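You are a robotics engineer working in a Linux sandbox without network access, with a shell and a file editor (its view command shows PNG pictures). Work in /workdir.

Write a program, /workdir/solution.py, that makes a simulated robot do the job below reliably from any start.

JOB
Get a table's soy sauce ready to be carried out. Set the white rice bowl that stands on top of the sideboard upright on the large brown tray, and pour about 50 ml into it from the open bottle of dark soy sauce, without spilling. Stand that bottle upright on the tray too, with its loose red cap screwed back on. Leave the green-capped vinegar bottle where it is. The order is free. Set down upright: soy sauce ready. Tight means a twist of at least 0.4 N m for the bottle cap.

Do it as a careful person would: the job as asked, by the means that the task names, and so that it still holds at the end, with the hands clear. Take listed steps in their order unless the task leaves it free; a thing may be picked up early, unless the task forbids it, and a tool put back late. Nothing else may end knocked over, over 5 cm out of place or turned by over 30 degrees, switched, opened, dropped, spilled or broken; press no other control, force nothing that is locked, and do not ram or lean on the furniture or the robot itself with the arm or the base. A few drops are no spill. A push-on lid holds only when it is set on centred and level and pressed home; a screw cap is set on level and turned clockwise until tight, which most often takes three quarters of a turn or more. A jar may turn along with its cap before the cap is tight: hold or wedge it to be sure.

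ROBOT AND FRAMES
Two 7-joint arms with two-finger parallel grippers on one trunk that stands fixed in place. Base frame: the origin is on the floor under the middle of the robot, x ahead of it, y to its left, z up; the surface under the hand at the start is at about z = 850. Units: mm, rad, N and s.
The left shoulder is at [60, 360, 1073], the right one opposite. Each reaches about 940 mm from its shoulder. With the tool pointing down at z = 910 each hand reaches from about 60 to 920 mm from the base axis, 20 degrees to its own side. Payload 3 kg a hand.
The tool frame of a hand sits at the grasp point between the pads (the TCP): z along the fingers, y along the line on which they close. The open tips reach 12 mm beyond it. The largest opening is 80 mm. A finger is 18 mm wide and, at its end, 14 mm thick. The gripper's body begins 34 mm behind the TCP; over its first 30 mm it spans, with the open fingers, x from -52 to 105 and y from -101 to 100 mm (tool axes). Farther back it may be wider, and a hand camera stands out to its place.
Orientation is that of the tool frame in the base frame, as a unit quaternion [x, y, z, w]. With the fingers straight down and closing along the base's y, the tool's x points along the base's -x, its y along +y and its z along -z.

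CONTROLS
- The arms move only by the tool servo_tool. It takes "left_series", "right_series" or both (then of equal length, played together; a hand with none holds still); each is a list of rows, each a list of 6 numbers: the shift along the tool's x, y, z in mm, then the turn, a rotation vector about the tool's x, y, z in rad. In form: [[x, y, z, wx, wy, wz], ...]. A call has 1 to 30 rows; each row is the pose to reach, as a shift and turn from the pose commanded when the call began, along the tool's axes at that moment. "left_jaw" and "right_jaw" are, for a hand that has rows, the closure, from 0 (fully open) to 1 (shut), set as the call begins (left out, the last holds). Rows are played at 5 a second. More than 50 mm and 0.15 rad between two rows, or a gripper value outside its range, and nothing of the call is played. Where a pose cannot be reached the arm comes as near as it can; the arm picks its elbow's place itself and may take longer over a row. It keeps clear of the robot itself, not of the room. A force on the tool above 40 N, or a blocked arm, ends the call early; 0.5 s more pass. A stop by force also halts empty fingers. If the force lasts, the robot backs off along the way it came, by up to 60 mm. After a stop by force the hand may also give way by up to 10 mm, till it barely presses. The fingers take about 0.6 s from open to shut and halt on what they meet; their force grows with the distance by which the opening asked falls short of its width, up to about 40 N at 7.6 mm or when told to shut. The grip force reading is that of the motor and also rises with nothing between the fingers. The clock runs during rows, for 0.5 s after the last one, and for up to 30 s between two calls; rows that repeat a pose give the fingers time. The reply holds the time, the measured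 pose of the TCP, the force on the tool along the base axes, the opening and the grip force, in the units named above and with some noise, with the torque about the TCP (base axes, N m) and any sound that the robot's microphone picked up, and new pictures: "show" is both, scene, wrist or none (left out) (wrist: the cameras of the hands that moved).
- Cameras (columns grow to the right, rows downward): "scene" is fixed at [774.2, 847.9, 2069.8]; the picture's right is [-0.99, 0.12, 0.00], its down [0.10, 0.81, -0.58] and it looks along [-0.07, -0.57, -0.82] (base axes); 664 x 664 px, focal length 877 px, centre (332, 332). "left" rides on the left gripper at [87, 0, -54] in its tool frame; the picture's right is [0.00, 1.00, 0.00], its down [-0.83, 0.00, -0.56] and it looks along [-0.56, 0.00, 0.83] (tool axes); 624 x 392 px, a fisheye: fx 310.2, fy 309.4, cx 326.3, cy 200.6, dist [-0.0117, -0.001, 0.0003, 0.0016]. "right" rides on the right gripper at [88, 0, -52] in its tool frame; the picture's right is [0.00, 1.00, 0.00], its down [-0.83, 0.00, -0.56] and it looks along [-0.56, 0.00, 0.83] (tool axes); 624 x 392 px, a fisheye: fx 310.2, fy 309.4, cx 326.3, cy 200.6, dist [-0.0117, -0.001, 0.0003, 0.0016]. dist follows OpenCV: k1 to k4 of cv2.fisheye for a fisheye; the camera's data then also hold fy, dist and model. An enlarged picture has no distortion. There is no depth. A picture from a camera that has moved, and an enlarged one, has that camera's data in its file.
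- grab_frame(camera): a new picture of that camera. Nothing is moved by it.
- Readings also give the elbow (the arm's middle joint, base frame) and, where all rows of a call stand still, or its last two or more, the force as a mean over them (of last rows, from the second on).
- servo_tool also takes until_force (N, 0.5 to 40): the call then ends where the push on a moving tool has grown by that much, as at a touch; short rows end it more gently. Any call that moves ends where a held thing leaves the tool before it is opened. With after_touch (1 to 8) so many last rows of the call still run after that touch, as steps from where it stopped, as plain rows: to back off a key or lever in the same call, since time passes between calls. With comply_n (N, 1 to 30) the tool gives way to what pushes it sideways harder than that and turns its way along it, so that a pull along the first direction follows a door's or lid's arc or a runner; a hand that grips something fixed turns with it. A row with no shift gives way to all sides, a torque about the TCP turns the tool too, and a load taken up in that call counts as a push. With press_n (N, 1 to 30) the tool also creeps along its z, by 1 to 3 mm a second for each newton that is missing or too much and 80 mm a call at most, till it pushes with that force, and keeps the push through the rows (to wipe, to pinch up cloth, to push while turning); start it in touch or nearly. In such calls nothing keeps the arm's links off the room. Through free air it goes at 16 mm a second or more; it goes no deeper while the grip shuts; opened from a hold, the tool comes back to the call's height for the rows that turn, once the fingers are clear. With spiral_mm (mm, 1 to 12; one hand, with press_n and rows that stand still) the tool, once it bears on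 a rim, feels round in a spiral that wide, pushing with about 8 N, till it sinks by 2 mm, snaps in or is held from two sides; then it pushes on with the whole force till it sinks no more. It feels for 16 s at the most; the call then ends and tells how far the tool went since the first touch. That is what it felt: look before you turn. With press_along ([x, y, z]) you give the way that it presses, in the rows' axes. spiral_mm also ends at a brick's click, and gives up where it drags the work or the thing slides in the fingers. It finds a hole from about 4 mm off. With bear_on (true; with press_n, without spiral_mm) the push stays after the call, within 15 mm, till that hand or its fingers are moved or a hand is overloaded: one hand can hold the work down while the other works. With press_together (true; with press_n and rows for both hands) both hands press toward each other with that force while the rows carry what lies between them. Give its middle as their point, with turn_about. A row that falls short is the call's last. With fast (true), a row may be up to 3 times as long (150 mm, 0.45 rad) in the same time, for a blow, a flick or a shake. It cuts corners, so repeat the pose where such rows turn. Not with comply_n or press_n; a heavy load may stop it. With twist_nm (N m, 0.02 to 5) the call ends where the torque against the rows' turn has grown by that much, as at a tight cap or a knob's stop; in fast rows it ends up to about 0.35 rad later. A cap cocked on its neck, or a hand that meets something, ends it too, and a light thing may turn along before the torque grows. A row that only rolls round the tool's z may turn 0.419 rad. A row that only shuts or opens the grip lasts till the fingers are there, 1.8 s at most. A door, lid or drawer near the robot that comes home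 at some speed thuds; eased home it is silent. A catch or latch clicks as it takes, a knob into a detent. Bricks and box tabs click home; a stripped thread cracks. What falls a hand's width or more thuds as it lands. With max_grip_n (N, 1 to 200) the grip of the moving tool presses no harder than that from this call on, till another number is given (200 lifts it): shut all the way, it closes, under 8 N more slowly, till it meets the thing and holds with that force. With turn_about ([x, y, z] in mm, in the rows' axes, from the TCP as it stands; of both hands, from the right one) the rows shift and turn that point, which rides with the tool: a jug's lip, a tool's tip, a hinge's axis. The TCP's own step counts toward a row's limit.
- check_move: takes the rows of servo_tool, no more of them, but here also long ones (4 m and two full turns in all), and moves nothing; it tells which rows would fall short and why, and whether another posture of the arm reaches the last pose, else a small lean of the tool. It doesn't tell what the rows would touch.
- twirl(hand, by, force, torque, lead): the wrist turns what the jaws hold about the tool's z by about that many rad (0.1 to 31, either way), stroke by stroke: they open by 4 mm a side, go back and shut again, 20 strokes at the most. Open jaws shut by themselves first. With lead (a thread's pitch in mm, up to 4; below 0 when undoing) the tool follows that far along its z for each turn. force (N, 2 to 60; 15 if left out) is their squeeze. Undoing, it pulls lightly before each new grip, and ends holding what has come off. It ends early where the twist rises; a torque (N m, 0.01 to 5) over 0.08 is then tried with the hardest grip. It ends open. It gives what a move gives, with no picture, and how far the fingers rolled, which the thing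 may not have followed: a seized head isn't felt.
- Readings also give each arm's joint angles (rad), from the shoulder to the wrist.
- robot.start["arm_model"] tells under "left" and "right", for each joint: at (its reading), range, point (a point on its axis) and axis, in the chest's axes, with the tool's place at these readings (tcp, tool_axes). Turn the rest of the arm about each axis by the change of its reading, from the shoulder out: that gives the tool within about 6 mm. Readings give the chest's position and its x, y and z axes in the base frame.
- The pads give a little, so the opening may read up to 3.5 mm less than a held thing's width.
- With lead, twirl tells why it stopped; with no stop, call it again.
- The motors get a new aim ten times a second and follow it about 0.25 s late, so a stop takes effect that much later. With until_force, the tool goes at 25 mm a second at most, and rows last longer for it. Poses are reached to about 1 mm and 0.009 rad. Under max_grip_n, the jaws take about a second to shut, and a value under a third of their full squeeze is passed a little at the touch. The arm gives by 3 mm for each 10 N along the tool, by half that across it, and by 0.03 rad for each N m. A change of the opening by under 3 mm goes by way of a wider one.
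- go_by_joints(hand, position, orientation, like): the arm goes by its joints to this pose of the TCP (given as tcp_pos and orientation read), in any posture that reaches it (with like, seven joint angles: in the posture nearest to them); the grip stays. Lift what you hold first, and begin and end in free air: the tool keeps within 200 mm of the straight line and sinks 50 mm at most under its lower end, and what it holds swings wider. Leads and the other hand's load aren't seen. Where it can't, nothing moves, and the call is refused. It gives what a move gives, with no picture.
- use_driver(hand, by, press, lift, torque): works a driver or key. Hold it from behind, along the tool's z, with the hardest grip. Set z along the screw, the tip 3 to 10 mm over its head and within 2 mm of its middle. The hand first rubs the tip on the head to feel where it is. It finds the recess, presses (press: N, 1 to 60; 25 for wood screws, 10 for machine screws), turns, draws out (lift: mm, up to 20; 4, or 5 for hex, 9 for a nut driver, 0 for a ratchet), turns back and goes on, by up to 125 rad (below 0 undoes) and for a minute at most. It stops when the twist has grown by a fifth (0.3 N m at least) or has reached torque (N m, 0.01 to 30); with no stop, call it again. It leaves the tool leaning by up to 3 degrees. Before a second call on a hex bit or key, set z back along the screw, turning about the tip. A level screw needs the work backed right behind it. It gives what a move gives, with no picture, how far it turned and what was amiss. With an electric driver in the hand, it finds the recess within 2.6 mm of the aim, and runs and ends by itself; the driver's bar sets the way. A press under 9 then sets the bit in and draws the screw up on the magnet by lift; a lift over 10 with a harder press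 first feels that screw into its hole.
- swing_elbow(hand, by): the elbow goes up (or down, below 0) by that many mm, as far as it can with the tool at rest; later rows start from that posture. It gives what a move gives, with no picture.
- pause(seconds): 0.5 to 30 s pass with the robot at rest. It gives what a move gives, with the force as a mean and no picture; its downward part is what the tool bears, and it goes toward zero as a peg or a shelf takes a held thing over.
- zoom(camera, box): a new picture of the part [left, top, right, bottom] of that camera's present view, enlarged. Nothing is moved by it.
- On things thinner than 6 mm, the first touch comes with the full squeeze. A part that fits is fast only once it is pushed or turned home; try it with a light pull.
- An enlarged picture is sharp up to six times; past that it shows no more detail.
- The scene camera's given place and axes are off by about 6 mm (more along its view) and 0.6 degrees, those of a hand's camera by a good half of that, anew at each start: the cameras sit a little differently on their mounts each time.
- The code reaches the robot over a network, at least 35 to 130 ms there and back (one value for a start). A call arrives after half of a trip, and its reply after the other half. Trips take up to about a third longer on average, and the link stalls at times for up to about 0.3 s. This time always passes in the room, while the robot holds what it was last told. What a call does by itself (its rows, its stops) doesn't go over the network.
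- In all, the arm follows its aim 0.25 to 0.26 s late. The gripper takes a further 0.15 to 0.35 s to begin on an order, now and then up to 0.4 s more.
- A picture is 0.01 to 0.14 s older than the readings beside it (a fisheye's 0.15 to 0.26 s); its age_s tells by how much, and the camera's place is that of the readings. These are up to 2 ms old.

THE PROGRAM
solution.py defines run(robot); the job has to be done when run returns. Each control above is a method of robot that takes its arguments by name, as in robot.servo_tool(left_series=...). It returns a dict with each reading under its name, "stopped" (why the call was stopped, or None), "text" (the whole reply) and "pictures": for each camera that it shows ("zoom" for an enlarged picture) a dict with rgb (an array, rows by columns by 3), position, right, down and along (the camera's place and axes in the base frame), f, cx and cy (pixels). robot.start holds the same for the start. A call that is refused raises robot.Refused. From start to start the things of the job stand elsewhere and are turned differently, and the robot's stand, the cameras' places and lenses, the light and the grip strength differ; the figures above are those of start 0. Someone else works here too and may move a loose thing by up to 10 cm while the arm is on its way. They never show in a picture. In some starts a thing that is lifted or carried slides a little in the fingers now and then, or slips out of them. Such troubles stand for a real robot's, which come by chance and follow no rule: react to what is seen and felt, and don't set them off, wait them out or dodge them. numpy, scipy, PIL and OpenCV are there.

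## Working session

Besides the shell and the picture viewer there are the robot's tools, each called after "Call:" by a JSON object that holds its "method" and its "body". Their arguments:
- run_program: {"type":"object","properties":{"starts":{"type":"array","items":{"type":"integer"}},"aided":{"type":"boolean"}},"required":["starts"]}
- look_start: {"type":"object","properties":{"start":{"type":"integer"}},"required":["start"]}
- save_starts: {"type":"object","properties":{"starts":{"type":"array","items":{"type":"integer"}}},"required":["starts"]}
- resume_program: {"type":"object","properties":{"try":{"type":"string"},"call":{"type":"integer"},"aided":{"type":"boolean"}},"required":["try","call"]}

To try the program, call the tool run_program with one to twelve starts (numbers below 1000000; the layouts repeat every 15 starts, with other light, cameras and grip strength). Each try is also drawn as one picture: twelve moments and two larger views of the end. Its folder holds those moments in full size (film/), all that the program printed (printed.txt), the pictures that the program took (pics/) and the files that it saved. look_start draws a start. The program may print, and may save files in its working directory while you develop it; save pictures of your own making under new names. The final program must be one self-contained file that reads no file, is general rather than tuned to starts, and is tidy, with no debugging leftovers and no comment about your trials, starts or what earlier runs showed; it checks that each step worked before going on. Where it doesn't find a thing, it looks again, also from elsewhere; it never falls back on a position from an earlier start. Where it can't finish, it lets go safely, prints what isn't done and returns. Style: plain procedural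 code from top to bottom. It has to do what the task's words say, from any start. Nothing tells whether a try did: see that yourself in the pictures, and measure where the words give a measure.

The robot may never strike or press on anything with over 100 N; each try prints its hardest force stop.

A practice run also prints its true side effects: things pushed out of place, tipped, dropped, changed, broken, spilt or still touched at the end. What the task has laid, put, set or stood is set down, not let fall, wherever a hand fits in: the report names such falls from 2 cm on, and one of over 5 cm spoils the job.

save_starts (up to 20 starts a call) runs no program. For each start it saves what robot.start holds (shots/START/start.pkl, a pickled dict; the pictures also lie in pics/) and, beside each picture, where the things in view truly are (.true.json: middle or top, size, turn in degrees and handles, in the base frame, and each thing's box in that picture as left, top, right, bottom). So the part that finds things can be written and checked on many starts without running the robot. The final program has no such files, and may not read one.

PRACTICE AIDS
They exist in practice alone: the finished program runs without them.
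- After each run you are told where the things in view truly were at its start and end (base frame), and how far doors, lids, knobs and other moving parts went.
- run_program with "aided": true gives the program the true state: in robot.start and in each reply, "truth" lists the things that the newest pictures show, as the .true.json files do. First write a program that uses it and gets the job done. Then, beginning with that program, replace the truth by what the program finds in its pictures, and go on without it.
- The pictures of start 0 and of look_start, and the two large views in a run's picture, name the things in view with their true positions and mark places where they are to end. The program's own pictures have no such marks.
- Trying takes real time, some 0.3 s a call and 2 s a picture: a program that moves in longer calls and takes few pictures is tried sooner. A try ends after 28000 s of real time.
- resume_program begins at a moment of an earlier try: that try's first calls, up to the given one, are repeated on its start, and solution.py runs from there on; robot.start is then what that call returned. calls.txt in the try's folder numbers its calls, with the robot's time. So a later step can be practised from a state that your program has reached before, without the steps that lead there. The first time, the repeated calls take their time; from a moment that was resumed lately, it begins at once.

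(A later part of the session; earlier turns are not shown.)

```bash
cd /workdir && cat p/d_fit.py p/e_clear.py p/f_move.py
```

```text
# ---------------------------------------------------------------- measuring things closely

# The circles (radius, height over the foot) whose outline is fitted.
OUTLINE = {
    'bowl': ((53.5, 58.5), (49, 37), (42.8, 23), (34, 10), (23, 0)),
    'bottle': ((15.15, RING_HEIGHT - 0.5), (15.15, RING_HEIGHT + 0.2)),
    'cap': ((15, 0), (15, 15), (14.2, 16)),
    'cap rim': ((15, 0), (15, 1)),
    'capped bottle': ((15.15, RING_HEIGHT - 0.5), (15, SEATED - 1), (14.2, SEATED)),
    'closed bottle': ((15.15, RING_HEIGHT - 0.5), (15, CLOSED - 1), (14.2, CLOSED)),
}


def outline(view, shape, foot, R):
    """Points of a shape (relative to its foot) evenly spread along its outline in a view,
    and the outline's outward normals there. Stretches that show badly are left out."""
    a = np.linspace(0, 2 * math.pi, 96, endpoint=False)
    model = np.concatenate([np.c_[r * np.cos(a), r * np.sin(a), np.full(len(a), h)] for r, h in OUTLINE[shape]])
    pixels = project(view, foot + model @ R.T)
    hull = cv2.convexHull(pixels.astype(np.float32), returnPoints=False)[:, 0]
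    hull = np.r_[hull, hull[0]]
    length = np.r_[0, np.cumsum(np.linalg.norm(np.diff(pixels[hull], axis=0), axis=1))]
    at = np.linspace(0, length[-1], 90, endpoint=False)
    points = np.stack([np.interp(at, length, model[hull, k]) for k in range(3)], axis=1)
    pixels = project(view, foot + points @ R.T)
    along = np.roll(pixels, -1, axis=0) - np.roll(pixels, 1, axis=0)
    normals = np.c_[along[:, 1], -along[:, 0]] / np.linalg.norm(along, axis=1)[:, None]
    normals *= np.sign(np.sum(normals * (pixels - pixels.mean(0))))
    good = ((pixels > 4) & (pixels < np.array(view['rgb'].shape[1::-1]) - 5)).all(1)
    if shape == 'bowl':
        good &= points[:, 2] > 55
    if shape in ('bottle', 'cap rim'):
        eye = ((view['position'] - foot) @ R)[:2]
        good &= points[:, :2] @ eye / np.linalg.norm(eye) > (-5 if shape == 'bottle' else 5)
    return points[good] @ R.T, normals[good]


def fit_outline(view, shape, foot, R=np.eye(3), reach=8., ways=np.eye(3)):
    """Shifts a shape along some ways till its outline lies on the picture's edges. Gives its
    foot point and the share of the outline that was found."""
    rgb = cv2.GaussianBlur(view['rgb'], (0, 0), 1.)
    if shape == 'bowl':
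        image = np.log(rgb[..., 2] + 20)
    else:
        image = (rgb[..., 0] - rgb[..., 1]) / (rgb[..., 0] + rgb[..., 1] + 30) * 2
    share = 0.
    for reach in (reach, reach / 2, 1.5, 1.):
        points, normals = outline(view, shape, foot, R)
        if len(points) < 15:
            return foot, 0.
        scale = view['focal'][0] / np.linalg.norm(foot + points.mean(0) - view['position'])
        pixels = project(view, foot + points)
        offsets = np.arange(-reach * scale - 4, reach * scale + 4, 0.25)
        profile = sample(image, pixels[:, None] + offsets[:, None] * normals[:, None], np.nan)
        fall = np.nan_to_num(profile[:, :-12] - profile[:, 12:])
        edges = pixels + offsets[6 + fall.argmax(1), None] * normals
        strong = fall.max(1) > 0.04
        if strong.sum() < 15:
            return foot, 0.

        def misfit(shift):
            return np.sum((project(view, foot + shift @ ways + points) - edges) * normals, axis=1)[strong] / scale
        fit = least_squares(misfit, np.zeros(len(ways)), loss='cauchy', f_scale=max(reach / 8, 0.5 / scale))
        foot, share = foot + fit.x @ ways, np.sum(abs(fit.fun) < max(0.35, 1 / scale)) / len(points)
    return foot, share


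# ---------------------------------------------------------------- keeping clear of things

def block(xs, ys, zs):
    lines = [np.linspace(a, b, 2 + int(abs(b - a) / 26)) for a, b in (xs, ys, zs)]
    return np.stack(np.meshgrid(*lines), -1).reshape(-1, 3)


# Points that fill the gripper's body, its mount, the camera and the wrist, in tool axes.
HAND_BODY = np.concatenate([
    block((-20, 20), (-101, 101), (-34, -45)), block((-32, 32), (-101, 101), (-60, -100)),
    block((-40, 40), (-101, 101), (-110, -155)), block((-42, 42), (-42, 42), (-175, -250)),
    block((-52, -29), (-16, 16), (-42, -78)), block((70, 105), (-14, 14), (-36, -72)),
    block((35, 70), (-8, 8), (-55, -90))])


@functools.cache
def hand_shape(opening):
    half = opening / 2
    return np.concatenate([HAND_BODY] + [block((-10, 10), (side * half, side * (half + thick)), zs)
                                         for side in (-1, 1) for thick, zs in ((14, (12, -8)), (30, (-20, -34)))])


def loaded_shape(grip):
    radius, height = BULK[grip['name']]
    load = np.array([radius * heading(a) + z * UP for a in np.arange(12) * math.pi / 6 for z in (0, height / 2, height)])
    return np.concatenate([hand_shape(grip['opening']), grip['foot'] + load @ grip['axes'].T])


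def arm_balls(hand, q):
    """Centres and radii of balls that cover the forearm (the first six) and the hand."""
    p, R, points, _ = forward(hand, q)
    on_hand = np.array([[0, 0, -207], [0, 60, -125], [0, -60, -125], [0, 60, -65], [0, -60, -65], [87, 0, -54]])
    return np.r_[np.linspace(points[3], points[5], 6), p + on_hand @ R.T], np.array([62] * 6 + [55, 50, 50, 45, 45, 20])


def in_tray_axes(points):
    middle, yaw = WORLD['tray']
    return (points[..., :2] - middle) @ turned(yaw)


def inside_tray(foot):
    """How far a point lies inside the tray's flat floor; below zero outside it."""
    return -tray_distance(in_tray_axes(foot), TRAY_FLAT, 20.)


def on_floor(point):
    return np.r_[point[:2], TABLE + (TRAY_FLOOR if inside_tray(point) > 0 else 0.)]


def gaps(points, skip=None, hand=None):
    """Each point's distance from the wall, the tray's rim, the things and the other arm.
    Till the table has been looked over, all of it counts as taken."""
    def solid(aside, top):
        above = points[:, 2] - top
        return np.hypot(np.maximum(aside, 0), np.maximum(above, 0)) + np.minimum(np.maximum(aside, above), 0)
    found = [points[:, 2] - TABLE - BULK['pot'][1]]
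    if 'tray' in WORLD:
        normal, front, wall = WORLD['edges']
        depth = points[:, :2] @ normal
        rim = np.maximum(tray_distance(in_tray_axes(points), TRAY_OUTER, 45.), inside_tray(points))
        found = [wall - depth, solid(rim, TABLE + TRAY_RIM), np.maximum(points[:, 1] - SEEN_Y[0], front - depth)]
    for name, (radius, height) in BULK.items():
        if name != skip and name in WORLD:
            found.append(solid(np.linalg.norm(points[:, :2] - WORLD[name][:2], axis=1) - radius, WORLD[name][2] + height))
    if hand:
        other = HANDS[hand == 'left']
        centres, radii = arm_balls(other, joints(other))
        found.append((cdist(points, centres) - radii).min(1))
    return np.min(found, axis=0)


def room(hand, poses, shape, skip=None):
    """The least clearance of a hand's shape on its way through some poses."""
    return gaps(np.concatenate([p + shape @ R.T for p, R in spread(poses)]), skip, hand).min()


def follow(hand, poses, q, skip=None):
    """The joint angles after moving through some poses from q; None if the arm can't do it."""
    balls = []
    for target in spread(poses)[1:]:
        q = inverse(hand, target, q, 0.08)
        if q is None:
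            return None
        balls.append(arm_balls(hand, q)[0][:6])
    return q if gaps(np.concatenate(balls), skip, hand).min() > 70 else None


def raised(target, level):
    return np.r_[target[0][:2], max(level, target[0][2])], target[1]


def safe_level(R):
    """The TCP height at which the whole hand is above the bottles."""
    return TABLE + 158 - (hand_shape(80) @ R[2]).min()


def route(hand, start, goal, q, shape, skip):
    """A way up, across and down at the lowest clear level: its three poses and the last joint angles."""
    for lift in range(0, 280, 20):
        level = max(start[0][2], goal[0][2]) + lift
        up, over = raised(start, level), raised(goal, level)
        if room(hand, [up, over], shape, skip) > 18:
            if room(hand, [over, goal], shape, skip) < 5:
                return None
            q = follow(hand, [start, up, over, goal], q, skip)
            return None if q is None else ([up, over, goal], q)
    return None


# ---------------------------------------------------------------- moving

def remember(reply):
    STATE.update(reply)
    return reply


def pose(hand):
    return np.array(STATE[hand + '_tcp_pos'], float), Rotation.from_quat(STATE[hand + '_orientation']).as_matrix()


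def joints(hand):
    return np.array(STATE[hand + '_joint angles'], float)


def gripping(hand):
    width = GRIP[hand]['width']
    return max(width / 3, width - 5) < STATE[hand + '_width'] < width + 5


def play(robot, hand, poses, **options):
    p0, R0 = pose(hand)
    rows = [np.r_[R0.T @ (p - p0), R0.T @ turn_between(R0, R)].tolist() for p, R in poses]
    reply = remember(robot.servo_tool(**{hand + '_series': rows}, **options))
    if hand in CARRYING and not gripping(hand):
        CARRYING.remove(hand)
        raise Trouble(f"the {GRIP[hand]['name']} slipped out of the {hand} hand")
    return reply


def glide(robot, hand, goal, within=3., **options):
    """Moves smoothly in a straight line and makes sure that the hand got there."""
    for _ in range(3):
        start = pose(hand)
        if steps_needed(start, goal, within, 0.015) == 1:
            return
        n = steps_needed(start, goal, 26., 0.09) + 2
        if n > 30:
            glide(robot, hand, between(start, goal, 0.5), within, **options)
            return glide(robot, hand, goal, within, **options)
        shares = (1 - np.cos(np.arange(1, n + 1) / n * math.pi)) / 2
        reply = play(robot, hand, [between(start, goal, share) for share in shares], **options)
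        if reply['stopped']:
            raise Trouble(f"the {hand} hand was stopped: {reply['stopped']}")
    if steps_needed(pose(hand), goal, 4., 0.03) > 1:
        raise Trouble(f'the {hand} hand fell short of its goal')


def feel_down(robot, hand, depth, force):
    """Sinks slowly till the hand is pushed back. Tells whether it was."""
    p, R = pose(hand)
    poses = [(p - sunk * UP, R) for sunk in np.linspace(0, depth, 31)[1:]]
    return bool(play(robot, hand, poses, until_force=force)['stopped'])


def set_jaw(robot, hand, opening):
    remember(robot.servo_tool(**{hand + '_series': [[0.] * 6], hand + '_jaw': 1 - opening / 80}))


def pulled_in(hand, target, level):
    """A pose raised to a level, and drawn toward the shoulder so that it stays in reach."""
    p, R = raised(target, level)
    inward = (ARM[hand]['point'][1] - p) * [1, 1, 0]
    far = np.linalg.norm(inward)
    return p + inward / far * (p[2] - target[0][2]) * 0.5 * ramp(far, 550, 750), R


def fly(robot, hand, goal, q):
    """Takes an empty hand over everything to a pose that is also above everything, into the posture q."""
    glide(robot, hand, raised(pose(hand), safe_level(pose(hand)[1])))
    start, shape = pose(hand), hand_shape(80)
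    for level in range(int(TABLE) + 220, int(TABLE) + 480, 40):
        up, over = pulled_in(hand, start, level), pulled_in(hand, goal, level)
        q0, q1 = follow(hand, [start, up], joints(hand)), follow(hand, [goal, over], q)
        if q0 is None or q1 is None or room(hand, [forward(hand, a)[:2] for a in np.linspace(q0, q1, 12)], shape) < 45:
            continue
        glide(robot, hand, up)
        try:
            reply = remember(robot.go_by_joints(hand=hand, position=over[0].tolist(), like=q1.tolist(),
                                                orientation=Rotation.from_matrix(over[1]).as_quat().tolist()))
        except robot.Refused:
            continue
        if reply['stopped']:
            raise Trouble(f"the {hand} hand was stopped: {reply['stopped']}")
        return glide(robot, hand, goal)
    raise Trouble(f'no way was found for the {hand} arm')


def overlook(robot, hand, x, y, pitch=rad(97)):
    """Takes a hand to a high pose from which its camera sees the table."""
    target = np.array([x, y, TABLE + 410]), frame(math.pi, pitch)
    if steps_needed(pose(hand), target, 3., 0.015) > 1:
        fly(robot, hand, target, posture(hand, target))


def park(robot, hand):
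    overlook(robot, hand, 350., 430. if hand == 'left' else -430.)
```

```bash
cd /workdir && cat p/g_look.py p/h_grip.py
```

```text
# ---------------------------------------------------------------- looking

def wide_view(robot, hand):
    return add_cues(make_view(hand, robot.grab_frame(camera=hand)['pictures'][hand]))


def closer(robot, view, shape, foot):
    """An enlarged view of a shape, unless it is large in the wide view already."""
    radius, height = OUTLINE[shape][0]
    middle = foot + height * UP
    half = int(max(52, (radius + 18) * view['focal'][0] / np.linalg.norm(middle - view['position'])))
    if half > 130:
        return view
    u, v = np.clip(project(view, middle), half, np.array(view['rgb'].shape[1::-1]) - half).astype(int).tolist()
    reply = robot.zoom(camera=view['hand'], box=[u - half, v - half, u + half, v + half])
    return make_view(view['hand'], reply['pictures']['zoom'])


def shape_of(name):
    if name != 'bottle' or 'cap on' not in DONE:
        return name
    return 'closed bottle' if 'tight' in DONE else 'capped bottle'


def search(views, name, low, high):
    """The good matches for a thing, best first, that lie on the table and aren't some other thing."""
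    normal, front, wall = WORLD['edges']
    others = [other for other in ('pot', 'tin', 'vinegar', 'bowl') if other != name and other in WORLD]
    return [on_floor(foot) for score, foot in candidates(views, shape_of(name), low, high, count=5)
            if score > 0.4 and front < foot[:2] @ normal < wall
            and all(np.linalg.norm((foot - WORLD[other])[:2]) > BULK[other][0] + 5 for other in others)]


def read_table(views):
    """Finds the table's edges, the tray and all things in some views. Gives the names of what is missing."""
    WORLD.clear()
    WORLD['edges'] = normal, front, wall = find_edges(views)
    low, high = np.array([front - 50, SEEN_Y[0]]), np.array([wall + 50, SEEN_Y[1]])
    _, middle, yaw = find_tray(views, low, high, np.radians(np.arange(0, 180, 6)))
    score, *WORLD['tray'] = find_tray(views, middle - 20, middle + 20, yaw + np.radians(np.arange(-5, 6)))
    missing = ['tray'] if score < 0.1 else []
    if candidates(views, 'closed bottle', low, high)[0][0] > max(0.4, candidates(views, 'cap', low, high)[0][0]):
        DONE.add('cap on')
    else:
        DONE.difference_update(('cap on', 'tight'))
    for name in ('pot', 'tin', 'vinegar', 'bowl', 'bottle') + (() if 'cap on' in DONE else ('cap',)):
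        found = search(views, name, low, high)
        if found:
            WORLD[name] = ROUGH[name] = found[0]
        else:
            missing.append(name)
    return missing


def survey(robot):
    """Looks over the whole table with both hands; from more places if something isn't found."""
    views = []
    for places in ({'left': [(470., 400.), (470., 100.)], 'right': [(470., -430.), (470., -150.)]},
                   {'left': [(620., 250., rad(72)), (600., 0., rad(72))], 'right': [(600., -200., rad(72))]}):
        for hand in HANDS:
            set_jaw(robot, hand, 80)
            for place in places[hand]:
                overlook(robot, hand, *place)
                views.append(wide_view(robot, hand))
            park(robot, hand)
        missing = read_table(views)
        if not missing:
            return
    needed = [name for name in missing if name in ('tray', 'bowl', 'bottle', 'cap')]
    if needed:
        raise Trouble('not found: ' + ', '.join(needed))


def check_neighbours(view):
    """Notes where the tin and the vinegar bottle are if a view shows them well away from their known places."""
    for name in WORLD.keys() & {'tin', 'vinegar'}:
        score, foot = candidates([view], name, WORLD[name][:2] - 110, WORLD[name][:2] + 110, count=1)[0]
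        if score > 0.6 and np.linalg.norm(foot - WORLD[name]) > 30:
            WORLD[name] = ROUGH[name] = foot


def locate(robot, hand, name):
    """Measures a standing thing from near by, also if it has been moved a little."""
    view, shape = wide_view(robot, hand), shape_of(name)
    check_neighbours(view)
    for guess in [WORLD[name]] + search([view], name, WORLD[name][:2] - 130, WORLD[name][:2] + 130)[:3]:
        foot, share = fit_outline(closer(robot, view, shape, guess), shape, guess)
        if share > 0.6 and abs(foot[2] - on_floor(foot)[2]) < 12:
            break
    else:
        raise Trouble(f'the {name} is not standing where it was')
    WORLD[name] = on_floor(foot)
    # The survey errs alike for things that stand close together.
    if name == 'cap' and np.linalg.norm(WORLD[name] - ROUGH[name]) < 15:
        WORLD.update({other: ROUGH[other] + WORLD[name] - ROUGH[name] for other in WORLD.keys() & {'tin', 'vinegar'}})
    return foot, view


def tray_moved(robot, hand):
    """Looks at the tray again. If it has clearly gone elsewhere, notes that and says so."""
    middle, yaw = WORLD['tray']
    view = wide_view(robot, hand)
    stayed = find_tray([view], middle - 12, middle + 12, yaw + np.radians([-3, 0, 3]))[0]
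    score, *tray = find_tray([view], middle - 120, middle + 120, yaw + np.radians(np.arange(-30, 31, 3)))
    if score < max(0.1, 1.5 * stayed):
        return False
    WORLD['tray'] = tray
    return True


def calibrate(robot, hand, name, azimuth):
    """Finds how a hand's camera sits on its mount, by looking at one thing from three sides."""
    equations, seen = [], []
    for k, turn in enumerate(np.radians([-55, 55, 0])):
        target = WORLD[name] + HOVER * UP, frame(azimuth + turn, rad(90))
        if k == 0:
            q = posture(hand, target)
            if q is None:
                raise Trouble(f'the {hand} hand does not reach over the {name}')
            fly(robot, hand, target, q)
        glide(robot, hand, target)
        foot, view = locate(robot, hand, name)
        equations.append(np.c_[np.eye(3)[:, :2], -view['axes'].T])
        seen.append(foot - on_floor(foot)[2] * UP)
    equations, seen = np.concatenate(equations), np.concatenate(seen)
    solution = np.linalg.lstsq(equations, seen, rcond=None)[0]
    if abs(equations @ solution - seen).max() > 1.5:
        raise Trouble(f'the {name} did not stay put')
    WORLD[name] = on_floor(solution)
    MOUNT[hand] = MOUNT[hand] + solution[2:]
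    DONE.add(hand + ' camera')


# ---------------------------------------------------------------- picking up and setting down

def make_grip(name, azimuth, R, offset, way, opening, width, cost):
    """A way to hold a thing. It keeps, in tool axes, the thing's foot point and axes (x toward the
    azimuth) and the way out to where the open hand is clear of it."""
    return dict(name=name, azimuth=azimuth, foot=-R.T @ offset, axes=R.T @ rotation(azimuth * UP), way=R.T @ way,
                opening=opening, width=width, cost=cost)


def rim_grips():
    """Pinches of the bowl's wall from above, leaning like the wall."""
    return [make_grip('bowl', azimuth, frame(azimuth, rad(90)) @ rotation([side * rad(11), 0, 0]),
                      side * 50.2 * heading(azimuth - rad(90)) + 49 * UP, 40 * UP, 40, 3.6, 2 * abs(azimuth - math.pi))
            for azimuth in np.radians(np.arange(0, 360, 15)) for side in (-1, 1)]


def top_grips(name, top, leans, width=28.6):
    """Grips from above on the cap or the bottle's neck. A hand that leans toward its
    camera also grips a little to that side, which keeps its back off a neighbour."""
    return [make_grip(name, azimuth, frame(azimuth, rad(90 + lean)),
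                      (top + abs(lean) / 9) * UP + max(lean, 0) / 4 * heading(azimuth), 35 * UP, 50, width,
                      2 * abs(azimuth - rad(220)) + (12 + abs(lean) / 4 if lean else 0))
            for azimuth in np.radians(np.arange(40, 400, 15)) for lean in leans]


def side_grip(azimuth, pitch, height, beyond, cost=0.):
    R = frame(azimuth, rad(pitch))
    return make_grip('bottle', azimuth, R, height * UP - beyond * heading(azimuth), -55 * R[:, 2], 80, 48.1,
                     cost + 5 * abs(azimuth + rad(80)))


SIDE_AZIMUTHS = np.radians(np.arange(-140, -19, 7.5))
LEANS = (0, 12, 24, -20, -40)


def pouring_grips():
    return [side_grip(azimuth, *style) for azimuth in SIDE_AZIMUTHS for style in ((12, 66, 2, 0), (19, 69, 3, 12))]


def holding_grips():
    """Low, level grips that leave room above the bottle for the other hand."""
    return [side_grip(azimuth, 8, 55, 4) for azimuth in SIDE_AZIMUTHS if rad(-106) < azimuth < rad(-44)]


def grip_pose(grip, foot, azimuth=None, tilt=0.):
    """The hand's pose when the gripped thing has its foot at a point, faces an azimuth and tilts that way."""
    R = rotation((grip['azimuth'] if azimuth is None else azimuth) * UP) @ rotation([0, tilt, 0]) @ grip['axes'].T
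    return foot - R @ grip['foot'], R


def way_out(grip, at):
    """The poses from a grip to above everything."""
    near = at[0] + at[1] @ grip['way'], at[1]
    return [at, near, raised(near, safe_level(at[1]))]


def grip_room(hand, grip, at):
    """The open hand's least clearance at a grip and on its way out."""
    shape = hand_shape(grip['opening']) @ at[1].T
    at, near, above = (p for p, _ in way_out(grip, at))
    return gaps(np.concatenate([p + shape for p in (at, (at + near) / 2, near, above)]), grip['name'], hand).min()


def usable(hand, grips, foot, least=5.):
    """The grips that can be taken on a thing at a place, with their joint angles. The roomy and cheap
    ones come first; a grip's room is only worked out when it could be the next."""
    queue = [(grip['cost'], k, False) for k, grip in enumerate(grips)]
    heapq.heapify(queue)
    while queue:
        cost, k, measured = heapq.heappop(queue)
        at = grip_pose(grips[k], foot)
        if measured:
            q = posture(hand, at)
            if q is not None and follow(hand, way_out(grips[k], at), q) is not None:
                yield grips[k], q
        elif (clear := grip_room(hand, grips[k], at)) > least:
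            heapq.heappush(queue, (cost + max(30 - clear, 0), k, True))


def way_to_spot(hand, grip, start, q, spots):
    """The first of some spots to which a gripped thing can be carried and where it can be let go:
    the route, the foot point and the azimuth. A spot is a foot point and an azimuth, or None for any."""
    for foot, azimuth in spots:
        for azimuth in grip['azimuth'] + np.radians([0, 45, -45, 90, -90]) if azimuth is None else [azimuth]:
            at = grip_pose(grip, foot, azimuth)
            if posture(hand, at) is None or grip_room(hand, grip, at) < 12:
                continue
            way = route(hand, start, grip_pose(grip, foot + LIFT * UP, azimuth), q, loaded_shape(grip), grip['name'])
            if way and follow(hand, [way[0][-1]] + way_out(grip, at), way[1], grip['name']) is not None:
                return way[0], foot, azimuth
    return None


def choose_grip(hand, grips, onward):
    """The best grip after which onward(hand, grip, lifted pose, joint angles) finds a way, or None."""
    foot = WORLD[grips[0]['name']]
    for grip, q in itertools.islice(usable(hand, grips, foot), 12):
        if onward(hand, grip, grip_pose(grip, foot + LIFT * UP), q):
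            return grip
    return None


def take(robot, hand, grip):
    """Comes down to a thing, looking at it twice on the way, and shuts the fingers on it."""
    name = grip['name']
    for stage in (2, 1, 0):
        at = grip_pose(grip, WORLD[name])
        way, q = way_out(grip, at), posture(hand, at)
        q = None if q is None else follow(hand, way, q)
        if q is None or grip_room(hand, grip, at) < 2:
            raise Rethink(f'the {name} has to be gripped another way')
        if stage == 2:
            fly(robot, hand, way[2], q)
            set_jaw(robot, hand, grip['opening'])
            locate(robot, hand, name)
        elif stage == 1:
            glide(robot, hand, way[2], within=8.)
            glide(robot, hand, way[1])
            before = WORLD[name]
            if np.linalg.norm((locate(robot, hand, name)[0] - before)[:2]) > 12:
                raise Trouble(f'the {name} has been moved')
        else:
            GRIP[hand] = dict(grip)
            glide(robot, hand, way[1])
            glide(robot, hand, at, within=1., until_force=4.)
    set_jaw(robot, hand, 0)
    if not gripping(hand):
        raise Trouble(f'the {hand} hand missed the {name}')
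    # The fingers centre the thing between them; across them it stays where it stood.
    p, R = pose(hand)
    GRIP[hand]['foot'] = np.where([True, False, True], R.T @ (WORLD[name] - p), grip['foot'])


def pick_up(robot, hand, grip):
    take(robot, hand, grip)
    CARRYING.add(hand)
    p, R = pose(hand)
    glide(robot, hand, (p + LIFT * UP, R))


def check_bottle(robot, view=None):
    """Measures by its red ring how the open bottle sits in the left hand. A clear shift of the
    ring along the fingers means that the bottle has turned between the pads."""
    grip = GRIP['left']
    p, R = pose('left')
    foot, axes = p + R @ grip['foot'], R @ grip['axes']
    view = view or wide_view(robot, 'left')
    seen, share = fit_outline(view, 'bottle', foot, axes)
    ahead, ring = (seen - foot) @ axes[:, 0], seen + RING_HEIGHT * axes[:, 2]
    if abs(ahead) > 1.8:
        axes = axes @ rotation([0, math.atan2(ahead, (ring - p) @ axes[:, 2]), 0])
        seen, share = fit_outline(view, 'bottle', ring - RING_HEIGHT * axes[:, 2], axes)
    if share < 0.5:
        raise Trouble('the bottle does not sit well in the fingers')
    grip['foot'], grip['axes'] = R.T @ (seen - p), R.T @ axes


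def withdraw(robot, hand):
    """Opens the fingers and draws them off the thing."""
    CARRYING.discard(hand)
    grip = GRIP.pop(hand)
    set_jaw(robot, hand, grip['opening'])
    glide(robot, hand, way_out(grip, pose(hand))[1])


def set_down(robot, hand, spots):
    """Carries the thing to the first fitting spot that spots() names, stands it there and checks that it stands."""
    grip = GRIP[hand]
    for _ in range(3):
        plan = way_to_spot(hand, grip, pose(hand), joints(hand), spots())
        if plan is None:
            raise Trouble(f"no place was found for the {grip['name']}")
        (up, over, _), foot, azimuth = plan
        glide(robot, hand, up)
        glide(robot, hand, over)
        if inside_tray(foot) < 0 or not tray_moved(robot, hand):
            break
    if shape_of(grip['name']) == 'bottle' and grip['opening'] == 80:
        check_bottle(robot)
    glide(robot, hand, grip_pose(grip, foot + LIFT * UP, azimuth))
    if not feel_down(robot, hand, LIFT + 10, 3.):
        raise Trouble(f"nothing was felt under the {grip['name']}")
    WORLD[grip['name']] = foot
    withdraw(robot, hand)
    locate(robot, hand, grip['name'])


def move_thing(robot, hand, grips, spots):
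    """Picks a thing up and sets it down at one of some spots. Tells whether this hand could."""
    places = spots()
    grip = choose_grip(hand, grips, lambda *state: way_to_spot(*state, places))
    if grip:
        pick_up(robot, hand, grip)
        set_down(robot, hand, spots)
    return bool(grip)


def ranked_places(cost, apart=35.):
    """Foot points all over the table, cheapest first and some way apart. Those that cost inf are left out."""
    normal, front, wall = WORLD['edges']
    points = plane(np.arange(front - 50, wall, 10.), np.arange(*SEEN_Y, 10.), TABLE).reshape(-1, 3)
    costs = cost(points)
    while np.isfinite(costs.min()):
        best = points[costs.argmin()]
        yield on_floor(best)
        costs[np.linalg.norm(points - best, axis=1) < apart] = np.inf


def table_places(name, ideal, space):
    """Free places for a thing on the bare table, near an ideal point and with some space round them if possible."""
    def cost(points):
        normal, front, _ = WORLD['edges']
        free = gaps(points, name) - BULK[name][0]
        fits = (free > 20) & (inside_tray(points) < 0) & (points[:, :2] @ normal > front + BULK[name][0] + 30)
        return np.where(fits, np.linalg.norm(points[:, :2] - ideal, axis=1) + 4 * np.maximum(space - free, 0), np.inf)
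    return ranked_places(cost)


def tray_places(name, ideal):
    """Free places for a thing well inside the tray, near an ideal point."""
    def cost(points):
        free = gaps(points, name) - BULK[name][0]
        fits = (free > 15) & (inside_tray(points) > 0)
        return np.where(fits, np.linalg.norm(points[:, :2] - ideal, axis=1) + 4 * np.maximum(40 - free, 0), np.inf)
    return ranked_places(cost)


def any_way_round(places, count=6):
    return [(foot, None) for foot in itertools.islice(places, count)]


def on_tray(name):
    return inside_tray(WORLD[name]) > BULK[name][0] - 5
```

```bash
cd /workdir && cat p/i_pour.py p/j_cap.py p/k_job.py; cat w/dev.py; cat w/build.sh
```

```text
# ---------------------------------------------------------------- pouring

# The bowl's inner wall as (radius, height over its foot), and the bottle's outer wall likewise.
BOWL_INSIDE = np.array([(20, 8.5), (28.5, 11), (32.5, 14.3), (35.6, 18), (38.7, 22.6), (42.6, 30), (45.7, 37), (47.8, 47.5)])
BOTTLE_SIDE = np.array([(25, 0), (25, 81), (13, 112), (15, 115), (12, BOTTLE_HEIGHT)])
LOOK_TILT, FIRST_TILT, LAST_TILT = rad(54), rad(70), rad(102)
FLOW = 6.2 / rad(1)               # ml that leave the bottle for each further rad of tilt


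def pour_pose(grip, bowl, azimuth, tilt):
    """The hand's pose with the bottle tilted and its lip over the bowl, as low as the rim allows.
    Up to LOOK_TILT the whole bottle stays above the rim, beyond it only the part over the bowl."""
    axes = rotation(azimuth * UP) @ rotation([0, tilt, 0])
    heights = np.linspace(0, BOTTLE_HEIGHT, 60)
    side = np.c_[np.interp(heights, *BOTTLE_SIDE.T[::-1]), np.zeros(60), heights] @ axes.T
    lip, side = side[-1], side - side[-1]
    span = 52 + 90 * ramp(tilt, LOOK_TILT + rad(14), LOOK_TILT)
    height = 9 - side[side @ heading(azimuth) > -span, 2].min()
    return grip_pose(grip, bowl + (BOWL_HEIGHT + height) * UP - 8 * heading(azimuth) - lip, azimuth, tilt)


def way_to_pour(hand, grip, start, q):
    """A route to over the bowl and an azimuth from which the bottle can be tilted all the way, or None."""
    for azimuth in np.radians([-90, -105, -75, -120]):
        path = [pour_pose(grip, WORLD['bowl'], azimuth, tilt) for tilt in np.linspace(0, LAST_TILT, 12)]
        if room(hand, path, hand_shape(grip['width']), 'bottle') > 8:
            way = route(hand, start, path[0], q, loaded_shape(grip), 'bottle')
            if way and follow(hand, path, way[1], 'bottle') is not None:
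                return way[0], azimuth
    return None


def pool_volume(view, bowl, azimuth):
    """The millilitres in the bowl, from the height at which its inner wall turns from dark to white."""
    heights = np.arange(BOWL_INSIDE[0, 1], BOWL_INSIDE[-1, 1], 0.1)
    radii = np.interp(heights, *BOWL_INSIDE.T[::-1])
    angles = azimuth + math.pi + np.radians(np.r_[-100:-34:3, 35:101:3])
    wall = bowl + np.array([radii[:, None] * heading(a) + heights[:, None] * UP for a in angles])
    shade = sample(view['rgb'][..., 2].copy(), project(view, wall), np.nan)
    shade = shade[np.isfinite(shade).mean(1) > 0.6]
    if len(shade) < 8:
        raise Trouble('the inside of the bowl is not in view')
    dark = shade < 0.55 * np.nanmedian(shade[:, heights > 35], axis=1)[:, None]
    wet = dark.sum(0) > 0.5 * np.isfinite(shade).sum(0)
    level = np.cumsum(np.r_[0, 2 * wet - 1]).argmax()
    return math.pi * np.sum(radii[:level] ** 2) * 0.1 / 1000


def bottle_tilt():
    return math.acos(min(1., (pose('left')[1] @ GRIP['left']['axes'])[2, 2]))


def tilt_bottle(robot, azimuth, end, step, dwell=1):
    """Tilts the bottle about its lip by a step a row, the last 6 degrees upward more slowly. Gives the view then."""
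    tilts = [bottle_tilt()]
    while tilts[-1] != end:
        limit = rad(0.7) if 0 < end - tilts[-1] < rad(6) else step
        tilts.append(np.clip(end, tilts[-1] - limit, tilts[-1] + limit))
    tilts = tilts[1:] + [end] * dwell
    for k in range(0, len(tilts), 30):
        poses = [pour_pose(GRIP['left'], WORLD['bowl'], azimuth, tilt) for tilt in tilts[k:k + 30]]
        reply = play(robot, 'left', poses, show='wrist' if k + 30 >= len(tilts) else 'none')
        if reply['stopped']:
            raise Trouble(f"the pouring hand was stopped: {reply['stopped']}")
    return make_view('left', reply['pictures']['left'])


def read_bowl(robot, view, azimuth):
    """Checks in the pouring hand's view that bottle and bowl are where they should be. Gives the millilitres."""
    check_bottle(robot, view)
    bowl, share = fit_outline(view, 'bowl', WORLD['bowl'])
    if share < 0.4 or np.linalg.norm(bowl - WORLD['bowl']) > 12:
        raise Trouble('the bowl is not under the bottle')
    WORLD['bowl'] = on_floor(bowl)
    return pool_volume(view, bowl, azimuth)


def pour(robot, azimuth):
    """Tilts the bottle on till it runs, and then pours smaller and smaller portions. After each the
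    bottle is tilted back, as only a pool at rest can be measured well. Gives the millilitres."""
    def tilt_and_read(*how):
        return read_bowl(robot, tilt_bottle(robot, azimuth, *how), azimuth)

    volume, tilt, running = tilt_and_read(LOOK_TILT, rad(3)), FIRST_TILT, False
    while volume < WANTED - 2.5 and tilt < LAST_TILT:
        lacking = WANTED - volume
        step = min(lacking, 4 + 0.6 * lacking) / FLOW
        tilt += step if running else min(step, rad(2.5))
        if running:
            tilt_and_read(tilt - rad(6), rad(3))
        running |= abs(tilt_and_read(tilt, rad(3), 14 if running else 4) - volume) > 1
        if running:
            tilt_bottle(robot, azimuth, tilt - rad(14), rad(4), 10)
            volume = np.mean([tilt_and_read(tilt - rad(14), rad(4)) for _ in range(2)])
    return volume


# ---------------------------------------------------------------- the cap

STROKE = rad(30)                  # the screwing hand turns this far to either side of the holding hand's line
LEAD = 3. / (2 * math.pi)         # mm that the cap sinks for each rad


def cap_grips(leans=LEANS):
    return top_grips('cap', CAP_HEIGHT, leans)


def neck_grips():
    return top_grips('bottle', BOTTLE_HEIGHT - 3, (0, -20, -40), 23.)


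def closed_bottle_grips():
    return top_grips('bottle', CLOSED - 6, LEANS)


def over_bottle(foot, height, azimuth):
    return foot + height * UP, frame(azimuth, rad(90))


def capping_grip(foot, least=5.):
    """A grip with which the left hand can hold the bottle at a place while the right one caps it, or None."""
    for grip, _ in usable('left', holding_grips(), foot, least):
        above = [over_bottle(foot, height, grip['azimuth'] + turn)
                 for height in (CLOSED, HOVER + 50) for turn in (-rad(55), rad(55))]
        if room(None, above[:2], hand_shape(80), 'bottle') > 20 and all(posture('right', at) is not None for at in above):
            return grip
    return None


def capping_spots():
    """Spots where the bottle doesn't bar the way to the cap, can be capped, and can be picked up from above."""
    places = list(itertools.islice(table_places('bottle', [560., -80.], 110.), 40))
    spots, bottle, cap = [], WORLD.pop('bottle'), WORLD.get('cap')
    on_cap = [] if cap is None else [grip for grip, _ in itertools.islice(usable('right', cap_grips(), cap, 3.), 4)]
    for least, foot in itertools.product((18., 10.), places):
        WORLD['bottle'] = foot
        if len(spots) == 8 or (on_cap and not any(usable('right', on_cap, cap, 3.))):
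            continue
        grip = capping_grip(foot, least)
        if grip and (cap is None or np.linalg.norm(foot - cap) > 120) and any(usable('left', closed_bottle_grips(), foot)):
            spots += [(foot, grip['azimuth']), (foot, grip['azimuth'] - rad(15))]
    WORLD['bottle'] = bottle
    return spots


def way_over_bottle(hand, grip, start, q):
    """A route that brings the cap over the bottle, and the azimuth at which it arrives, or None."""
    for azimuth in np.radians([-75, -120, -165, -30]):
        goal, end = (grip_pose(grip, WORLD['bottle'] + (top - CAP_HEIGHT) * UP, azimuth) for top in (HOVER, CLOSED))
        way = route(hand, start, goal, q, loaded_shape(grip), 'cap')
        if way and follow(hand, [goal, end], way[1]) is not None and room(hand, [end], hand_shape(50), 'bottle') > 15:
            return way[0], azimuth
    return None


def check_cap(robot):
    """Measures how far the cap has slid down in the right hand's fingers."""
    grip = GRIP['right']
    p, R = pose('right')
    foot = p + R @ grip['foot']
    foot, share = fit_outline(closer(robot, wide_view(robot, 'right'), 'cap', foot), 'cap rim', foot, ways=UP[None])
    if share < 0.4:
        raise Trouble('the cap does not sit well in the fingers')
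    grip['foot'] = R.T @ (foot - p)


def seat_cap(robot, azimuth):
    """Lines the carried cap up with the neck and lowers it till it sits on the thread. Where it
    lands on the neck's lip instead, it is lifted and tried again, farther and farther to the side."""
    grip = GRIP['right']
    for k in range(24):
        if k % 6 == 0:
            glide(robot, 'right', grip_pose(grip, WORLD['bottle'] + (HOVER - CAP_HEIGHT) * UP, azimuth))
            locate(robot, 'right', 'bottle')
            check_cap(robot)
            glide(robot, 'right', grip_pose(grip, WORLD['bottle'] + (HOVER - CAP_HEIGHT) * UP, azimuth))
        aside = 0.4 * math.sqrt(k) * heading(k * rad(137.5))
        glide(robot, 'right', grip_pose(grip, WORLD['bottle'] + aside + (BOTTLE_HEIGHT + 5) * UP, azimuth), within=0.8)
        felt = feel_down(robot, 'right', 21, 4.)
        p, R = pose('right')
        if felt and (p + R @ grip['foot'] - WORLD['bottle'])[2] + CAP_HEIGHT < SEATED + 4:
            return
    raise Trouble('the cap does not go onto the neck')


def twist():
    """The torque between the two hands about the upright, in the screwing sense."""
    return (STATE['right_moment'][2] - STATE['left_moment'][2]) / 2


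def screw_cap(robot, line):
    """Turns the seated cap clockwise, stroke by stroke, and then gently on till it is tight.
    A cap that jams at the very beginning sits askew, and is turned back first."""
    def grip_anew():
        set_jaw(robot, 'right', 40)
        top = max(SEATED - LEAD * sum(TURNS), CLOSED)
        start, goal = pose('right'), over_bottle(WORLD['bottle'], top, line + STROKE)
        play(robot, 'right', [between(start, goal, min(k / 8, 1)) for k in range(1, 11)], until_force=6.)
        glide(robot, 'right', goal, within=1.)
        set_jaw(robot, 'right', 0)
        if not gripping('right'):
            raise Trouble('the cap is not between the fingers')

    def jams(by):
        p, R = pose('right')
        poses = [(p - (np.sign(by) + LEAD * turn) * UP, rotation(-turn * UP) @ R) for turn in np.linspace(0, by, 9)]
        stopped = play(robot, 'right', poses, twist_nm=0.3 if by > 0 else 1.)['stopped']
        TURNS.append(-turn_between(R, pose('right')[1])[2])
        return stopped

    for _ in range(14):
        grip_anew()
        if jams(2 * STROKE):
            if sum(TURNS) > 2:
                break
            jams(-TURNS[-1] - STROKE)
    else:
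        raise Trouble('the cap does not screw down')
    grip_anew()
    twists = []
    while len(twists) < 28 and max(twists, default=0) < TIGHT:
        p, R = pose('right')
        play(robot, 'right', [(p, rotation(-rad(2) * UP) @ R)] * 2)
        twists.append(twist())
        if sum(value > 0.47 for value in twists) == 5:
            break
    if max(twists) < 0.45:
        raise Trouble('the cap does not get tight')


# ---------------------------------------------------------------- the job

def bowl_spots():
    """Spots on the tray where the bowl can be poured into and doesn't bar the way to the bottle."""
    spots, bowl = [], WORLD['bowl']
    for foot in itertools.islice(tray_places('bowl', [660., 400.]), 20):
        WORLD['bowl'] = foot
        if 'poured' in DONE or choose_grip('left', pouring_grips(), way_to_pour):
            spots.append((foot, None))
        if len(spots) == 3:
            break
    WORLD['bowl'] = bowl
    return spots


def bring_bowl(robot):
    """Stands the bowl on the tray with the left hand, or moves it into that hand's reach with the right one."""
    if not bowl_spots():
        return bring_to_capping_spot(robot)
    if move_thing(robot, 'left', rim_grips(), bowl_spots):
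        return
    if not move_thing(robot, 'right', rim_grips(), lambda: any_way_round(table_places('bowl', [560., -100.], 60.))):
        raise Trouble('the bowl cannot be gripped')


def pour_sauce(robot):
    if 'left camera' not in DONE:
        calibrate(robot, 'left', 'bowl', rad(160))
    grip = choose_grip('left', pouring_grips(), way_to_pour)
    if grip is None:
        return bring_to_capping_spot(robot)
    spots = capping_spots() + [(WORLD['bottle'], grip['azimuth'])]
    pick_up(robot, 'left', grip)
    check_bottle(robot)
    plan = way_to_pour('left', GRIP['left'], pose('left'), joints('left'))
    if plan is None:
        raise Trouble('the bottle cannot be brought to the bowl')
    for target in plan[0]:
        glide(robot, 'left', target)
    try:
        volume = pour(robot, plan[1])
    finally:
        if 'left' in CARRYING:
            tilt_bottle(robot, plan[1], 0., rad(3))
    print(f'The bowl holds about {volume:.0f} ml.')
    if volume < WANTED - 8:
        raise Trouble('too little sauce came out')
    DONE.add('poured')
    set_down(robot, 'left', lambda: spots)


def bring_to_capping_spot(robot):
    """Moves the bottle into the open: by its side or, while it has no cap, by its neck."""
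    if move_thing(robot, 'left', pouring_grips(), capping_spots):
        return
    for hand in HANDS if 'cap on' not in DONE else ():
        if move_thing(robot, hand, neck_grips(), lambda: any_way_round(foot for foot, _ in capping_spots())):
            return
    raise Trouble('the bottle cannot be brought to where both hands reach it')


def bring_cap_nearer(robot):
    ideal = WORLD['cap'][:2] - [150, 100]
    if not move_thing(robot, 'right', cap_grips(), lambda: any_way_round(table_places('cap', ideal, 110.))):
        raise Trouble('the cap cannot be gripped')


def put_cap_on(robot):
    """Sets the cap on the neck. A cap that is in the way, or that only a leaning hand can get, is first put nearer."""
    if capping_grip(WORLD['bottle']) is None or np.linalg.norm(WORLD['bottle'] - WORLD['cap']) < 90:
        return bring_to_capping_spot(robot) if capping_spots() else bring_cap_nearer(robot)
    if 'right camera' not in DONE:
        calibrate(robot, 'right', 'bottle', rad(-75))
    grip = choose_grip('right', cap_grips([0]), way_over_bottle)
    if grip is None:
        return bring_cap_nearer(robot)
    pick_up(robot, 'right', grip)
    plan = way_over_bottle('right', GRIP['right'], pose('right'), joints('right'))
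    if plan is None:
        raise Trouble('the cap cannot be brought to the bottle')
    for target in plan[0]:
        glide(robot, 'right', target)
    seat_cap(robot, plan[1])
    withdraw(robot, 'right')
    DONE.add('cap on')
    TURNS.clear()
    del WORLD['cap']
    locate(robot, 'right', 'bottle')


def tighten_cap(robot):
    """Holds the bottle on the table with the left hand and screws the cap tight with the right one."""
    grip = capping_grip(WORLD['bottle'])
    if grip is None:
        return bring_to_capping_spot(robot)
    take(robot, 'left', grip)
    hover = over_bottle(WORLD['bottle'], HOVER, grip['azimuth'] + STROKE)
    fly(robot, 'right', hover, posture('right', hover))
    locate(robot, 'right', 'bottle')
    GRIP['right'] = cap_grips([0])[0]
    glide(robot, 'right', over_bottle(WORLD['bottle'], HOVER - 15, grip['azimuth'] + STROKE))
    screw_cap(robot, grip['azimuth'])
    DONE.add('tight')


def bring_bottle(robot):
    ideal = WORLD['bottle'][:2]
    if not move_thing(robot, 'left', closed_bottle_grips(), lambda: any_way_round(tray_places('bottle', ideal))):
        raise Trouble('the closed bottle cannot be gripped')


def clear_hands(robot):
    """Sets down whatever is carried, lets go of everything and parks both hands."""
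    for hand in HANDS[::-1]:
        if hand in CARRYING:
            name, here = GRIP[hand]['name'], pose(hand)[0][:2]
            set_down(robot, hand, lambda: any_way_round(table_places(name, here, 60.), 20))
        if hand in GRIP:
            withdraw(robot, hand)
        park(robot, hand)


def steps_left():
    """What is still to do, as (words, step)."""
    return [(words, step) for words, step, done in (
        ('the bowl is not on the tray', bring_bowl, 'bowl' in WORLD and on_tray('bowl')),
        ('the sauce is not poured', pour_sauce, 'poured' in DONE),
        ('the cap is not on the bottle', put_cap_on, 'cap on' in DONE),
        ('the cap is not screwed tight', tighten_cap, 'tight' in DONE),
        ('the bottle is not on the tray', bring_bottle, 'bottle' in WORLD and on_tray('bottle'))) if not done]


def run(robot):
    for table in (STATE, WORLD, ROUGH, WOOD, GRIP, CARRYING, TURNS, DONE):
        table.clear()
    remember(robot.start)
    read_arms(robot.start)
    MOUNT.update(left=np.zeros(3), right=np.zeros(3))
    surveyed, troubles = False, 0
    for _ in range(30):
        try:
            clear_hands(robot)
            if not surveyed:
                survey(robot)
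                if not steps_left():
                    print('Soy sauce ready.')
                    return
            steps_left()[0][1](robot)
            surveyed = bool(steps_left())
        except (Trouble, robot.Refused) as trouble:
            print(f'Trying again: {trouble}.')
            surveyed, troubles = surveyed and isinstance(trouble, Rethink), troubles + 1
            if troubles == 8:
                break
    try:
        clear_hands(robot)
    except (Trouble, robot.Refused) as trouble:
        print(f'The hands could not be cleared: {trouble}.')
    print('Not done: ' + '; '.join(words for words, _ in steps_left()) + '.')


# ================= dev wrapper
import pickle, time, traceback
np.set_printoptions(precision=1, suppress=True, linewidth=200)
TRUTH = {}
SAVED = []
NAMES = {'rice bowl': 'bowl', 'soy sauce bottle': 'bottle', 'vinegar bottle': 'vinegar', 'tea tin': 'tin', 'canteen tray': 'tray'}
class Spy:
    def __init__(s, robot):
        s.r = robot; s.start = robot.start; s.Refused = robot.Refused; s.n = 0; s.note(robot.start)
    def note(s, reply):
        for t in reply.get('truth') or []:
            n = NAMES.get(t['name'])
            if t['name'] == 'bottle cap' and 'centre' in t:
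                v = TRUTH.get('vinegar')
                if not (v and np.linalg.norm(np.array(t['centre'][:2]) - v['centre'][:2]) < 15) and not (v is None and t['centre'][2] > 900): n = 'cap'
            if n and 'centre' in t:
                o = TRUTH.get(n); held = [g['name'] for g in GRIP.values()]
                if o and n not in held and not (n == 'cap' and 'cap on' in DONE) and (np.linalg.norm(np.subtract(o['centre'], t['centre'])) > 4 or abs(o.get('tilt', 0) - t.get('tilt', 0)) > 3) and not o.get('held'):
                    log('  JUMP', n, o['centre'], '->', t['centre'], 'tilt', t.get('tilt'))
                TRUTH[n] = dict(t, held=n in held)
        for g in GRIP.values():
            if g['name'] in TRUTH: TRUTH[g['name']]['held'] = True
    def __getattr__(s, name):
        f = getattr(s.r, name)
        def call(**k):
            reply = f(**k); s.n += 1; s.note(reply)
            if reply.get('stopped'): log('  stopped:', str(reply['stopped'])[:110])
            t = reply.get('text', '')
            for line in t.split('\n'):
                if 'sound' in line.lower() or 'microphone' in line.lower(): log('  heard:', line[:140])
            return reply
        return call
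SPY = [None]
T0 = time.time()
def log(*a): print('[%d t%.0f r%.0f]' % (SPY[0].n if SPY[0] else 0, STATE.get('t', 0), time.time() - T0), *a, flush=True)
def terr(name, foot):
    t = TRUTH.get(name)
    return '' if not t else 'err %s tilt %s' % (np.array(foot[:2]) - t['centre'][:2], t.get('tilt'))
def wrap(name, after=None, before=None):
    f = globals()[name]
    def g(*a, **k):
        if before: before(*a, **k)
        r = f(*a, **k)
        if after: after(r, *a, **k)
        return r
    globals()[name] = g
LASTFIT = [None]
def _fit(r, view, shape, foot, R=None, **k):
    LASTFIT[0] = r
    if r[1] > 0.5 and (R is None or view['dist'] is None):
        v = {k: view[k] for k in ('hand', 'axes', 'position', 'focal', 'centre', 'dist')}; v['rgb'] = view['rgb'].astype(np.uint8)
        SAVED.append(dict(kind='fit', view=v, shape=shape, foot=r[0], R=R, mount=MOUNT[view['hand']].copy(), n=SPY[0].n, pose=pose(view['hand']), truth=dict(TRUTH)))
wrap('fit_outline', _fit)
wrap('read_table', lambda r, v: log('table', r, 'edges', WORLD['edges'][1:], 'tray', WORLD['tray'][0], round(math.degrees(WORLD['tray'][1])), terr('tray', WORLD['tray'][0]), '|', '; '.join('%s %s %s' % (n, WORLD[n][:2], terr(n, WORLD[n])[:18]) for n in BULK if n in WORLD)))
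wrap('locate', lambda r, robot, hand, name: log('locate', hand, name, r[0], 'share %.2f' % LASTFIT[0][1], terr(name, r[0])))
wrap('calibrate', lambda r, robot, hand, name, az: log('mount', hand, MOUNT[hand], WORLD[name], terr(name, WORLD[name])))
OLD = [None]
def _seat_before(hand): OLD[0] = GRIP[hand]['foot'].copy()
def _seat(hand, always):
    g = GRIP[hand]; p, R = pose(hand); old = OLD[0]
    if always or np.linalg.norm(g['foot'] - old) > 1: log('seat', hand, g['name'], 'share %.2f' % LASTFIT[0][1], 'shift', g['foot'] - old, 'foot', p + R @ g['foot'], 'est tilt %.1f' % math.degrees(math.acos(min(1, (R @ g['axes'])[2, 2]))), terr(g['name'], p + R @ g['foot']), 'w', STATE[hand + '_width'])
wrap('check_bottle', lambda r, robot, view=None: _seat('left', view is None), lambda *a: _seat_before('left'))
wrap('check_cap', lambda r, robot: _seat('right', True), lambda *a: _seat_before('right'))
wrap('take', lambda r, robot, hand, g: log('took', hand, g['name'], 'w', STATE[hand + '_width'], 'F', STATE[hand + '_contact_force']),
     lambda robot, hand, g: log('take', hand, g['name'], 'az %d' % math.degrees(g['azimuth'])))
wrap('tray_moved', lambda r, *a: log('tray_moved', r))
wrap('feel_down', lambda r, robot, hand, *a: log('felt', r, 'foot', pose(hand)[0] + pose(hand)[1] @ GRIP[hand]['foot'], 'F', STATE[hand + '_contact_force']))
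def _bowl(r, robot, view, az):
    p, R = pose('left'); tilt = math.degrees(math.acos((R @ GRIP['left']['axes'])[2, 2]))
    log('pour tilt %.1f vol %.1f share %.2f' % (tilt, r, LASTFIT[0][1]), LASTFIT[0][0], 'true tilt', TRUTH.get('bottle', {}).get('tilt'))
    v = dict(view); v['rgb'] = v['rgb'].astype(np.uint8)
    SAVED.append(dict(view=v, bowl=LASTFIT[0][0], az=az, tilt=tilt, vol=r, t=STATE['t'], pose=(p, R), grip=dict(GRIP['left']), n=SPY[0].n))
wrap('read_bowl', _bowl)
wrap('twist', lambda r: log('turned %d twist %.2f' % (math.degrees(sum(TURNS)), r), 'L', STATE['left_moment'], 'F', STATE['right_contact_force']))
for _n in ('bring_bowl', 'pour_sauce', 'put_cap_on', 'tighten_cap', 'bring_bottle', 'screw_cap'):
    wrap(_n, None, lambda *a, _n=_n: log('==', _n))
_run = run
def run(robot):
    SPY[0] = Spy(robot)
    try:
        _run(SPY[0])
    except Exception:
        print(traceback.format_exc()[-1500:])
    log('end', DONE)
    pickle.dump(SAVED, open('saved.pkl', 'wb'))
#!/bin/bash
cd /workdir
cat p/[a-k]_*.py > w/full.py
if [ -n "$1" ]; then cat w/full.py "$@" > solution.py; else cp w/full.py solution.py; fi
python3 -m py_compile solution.py && wc -l solution.py
```

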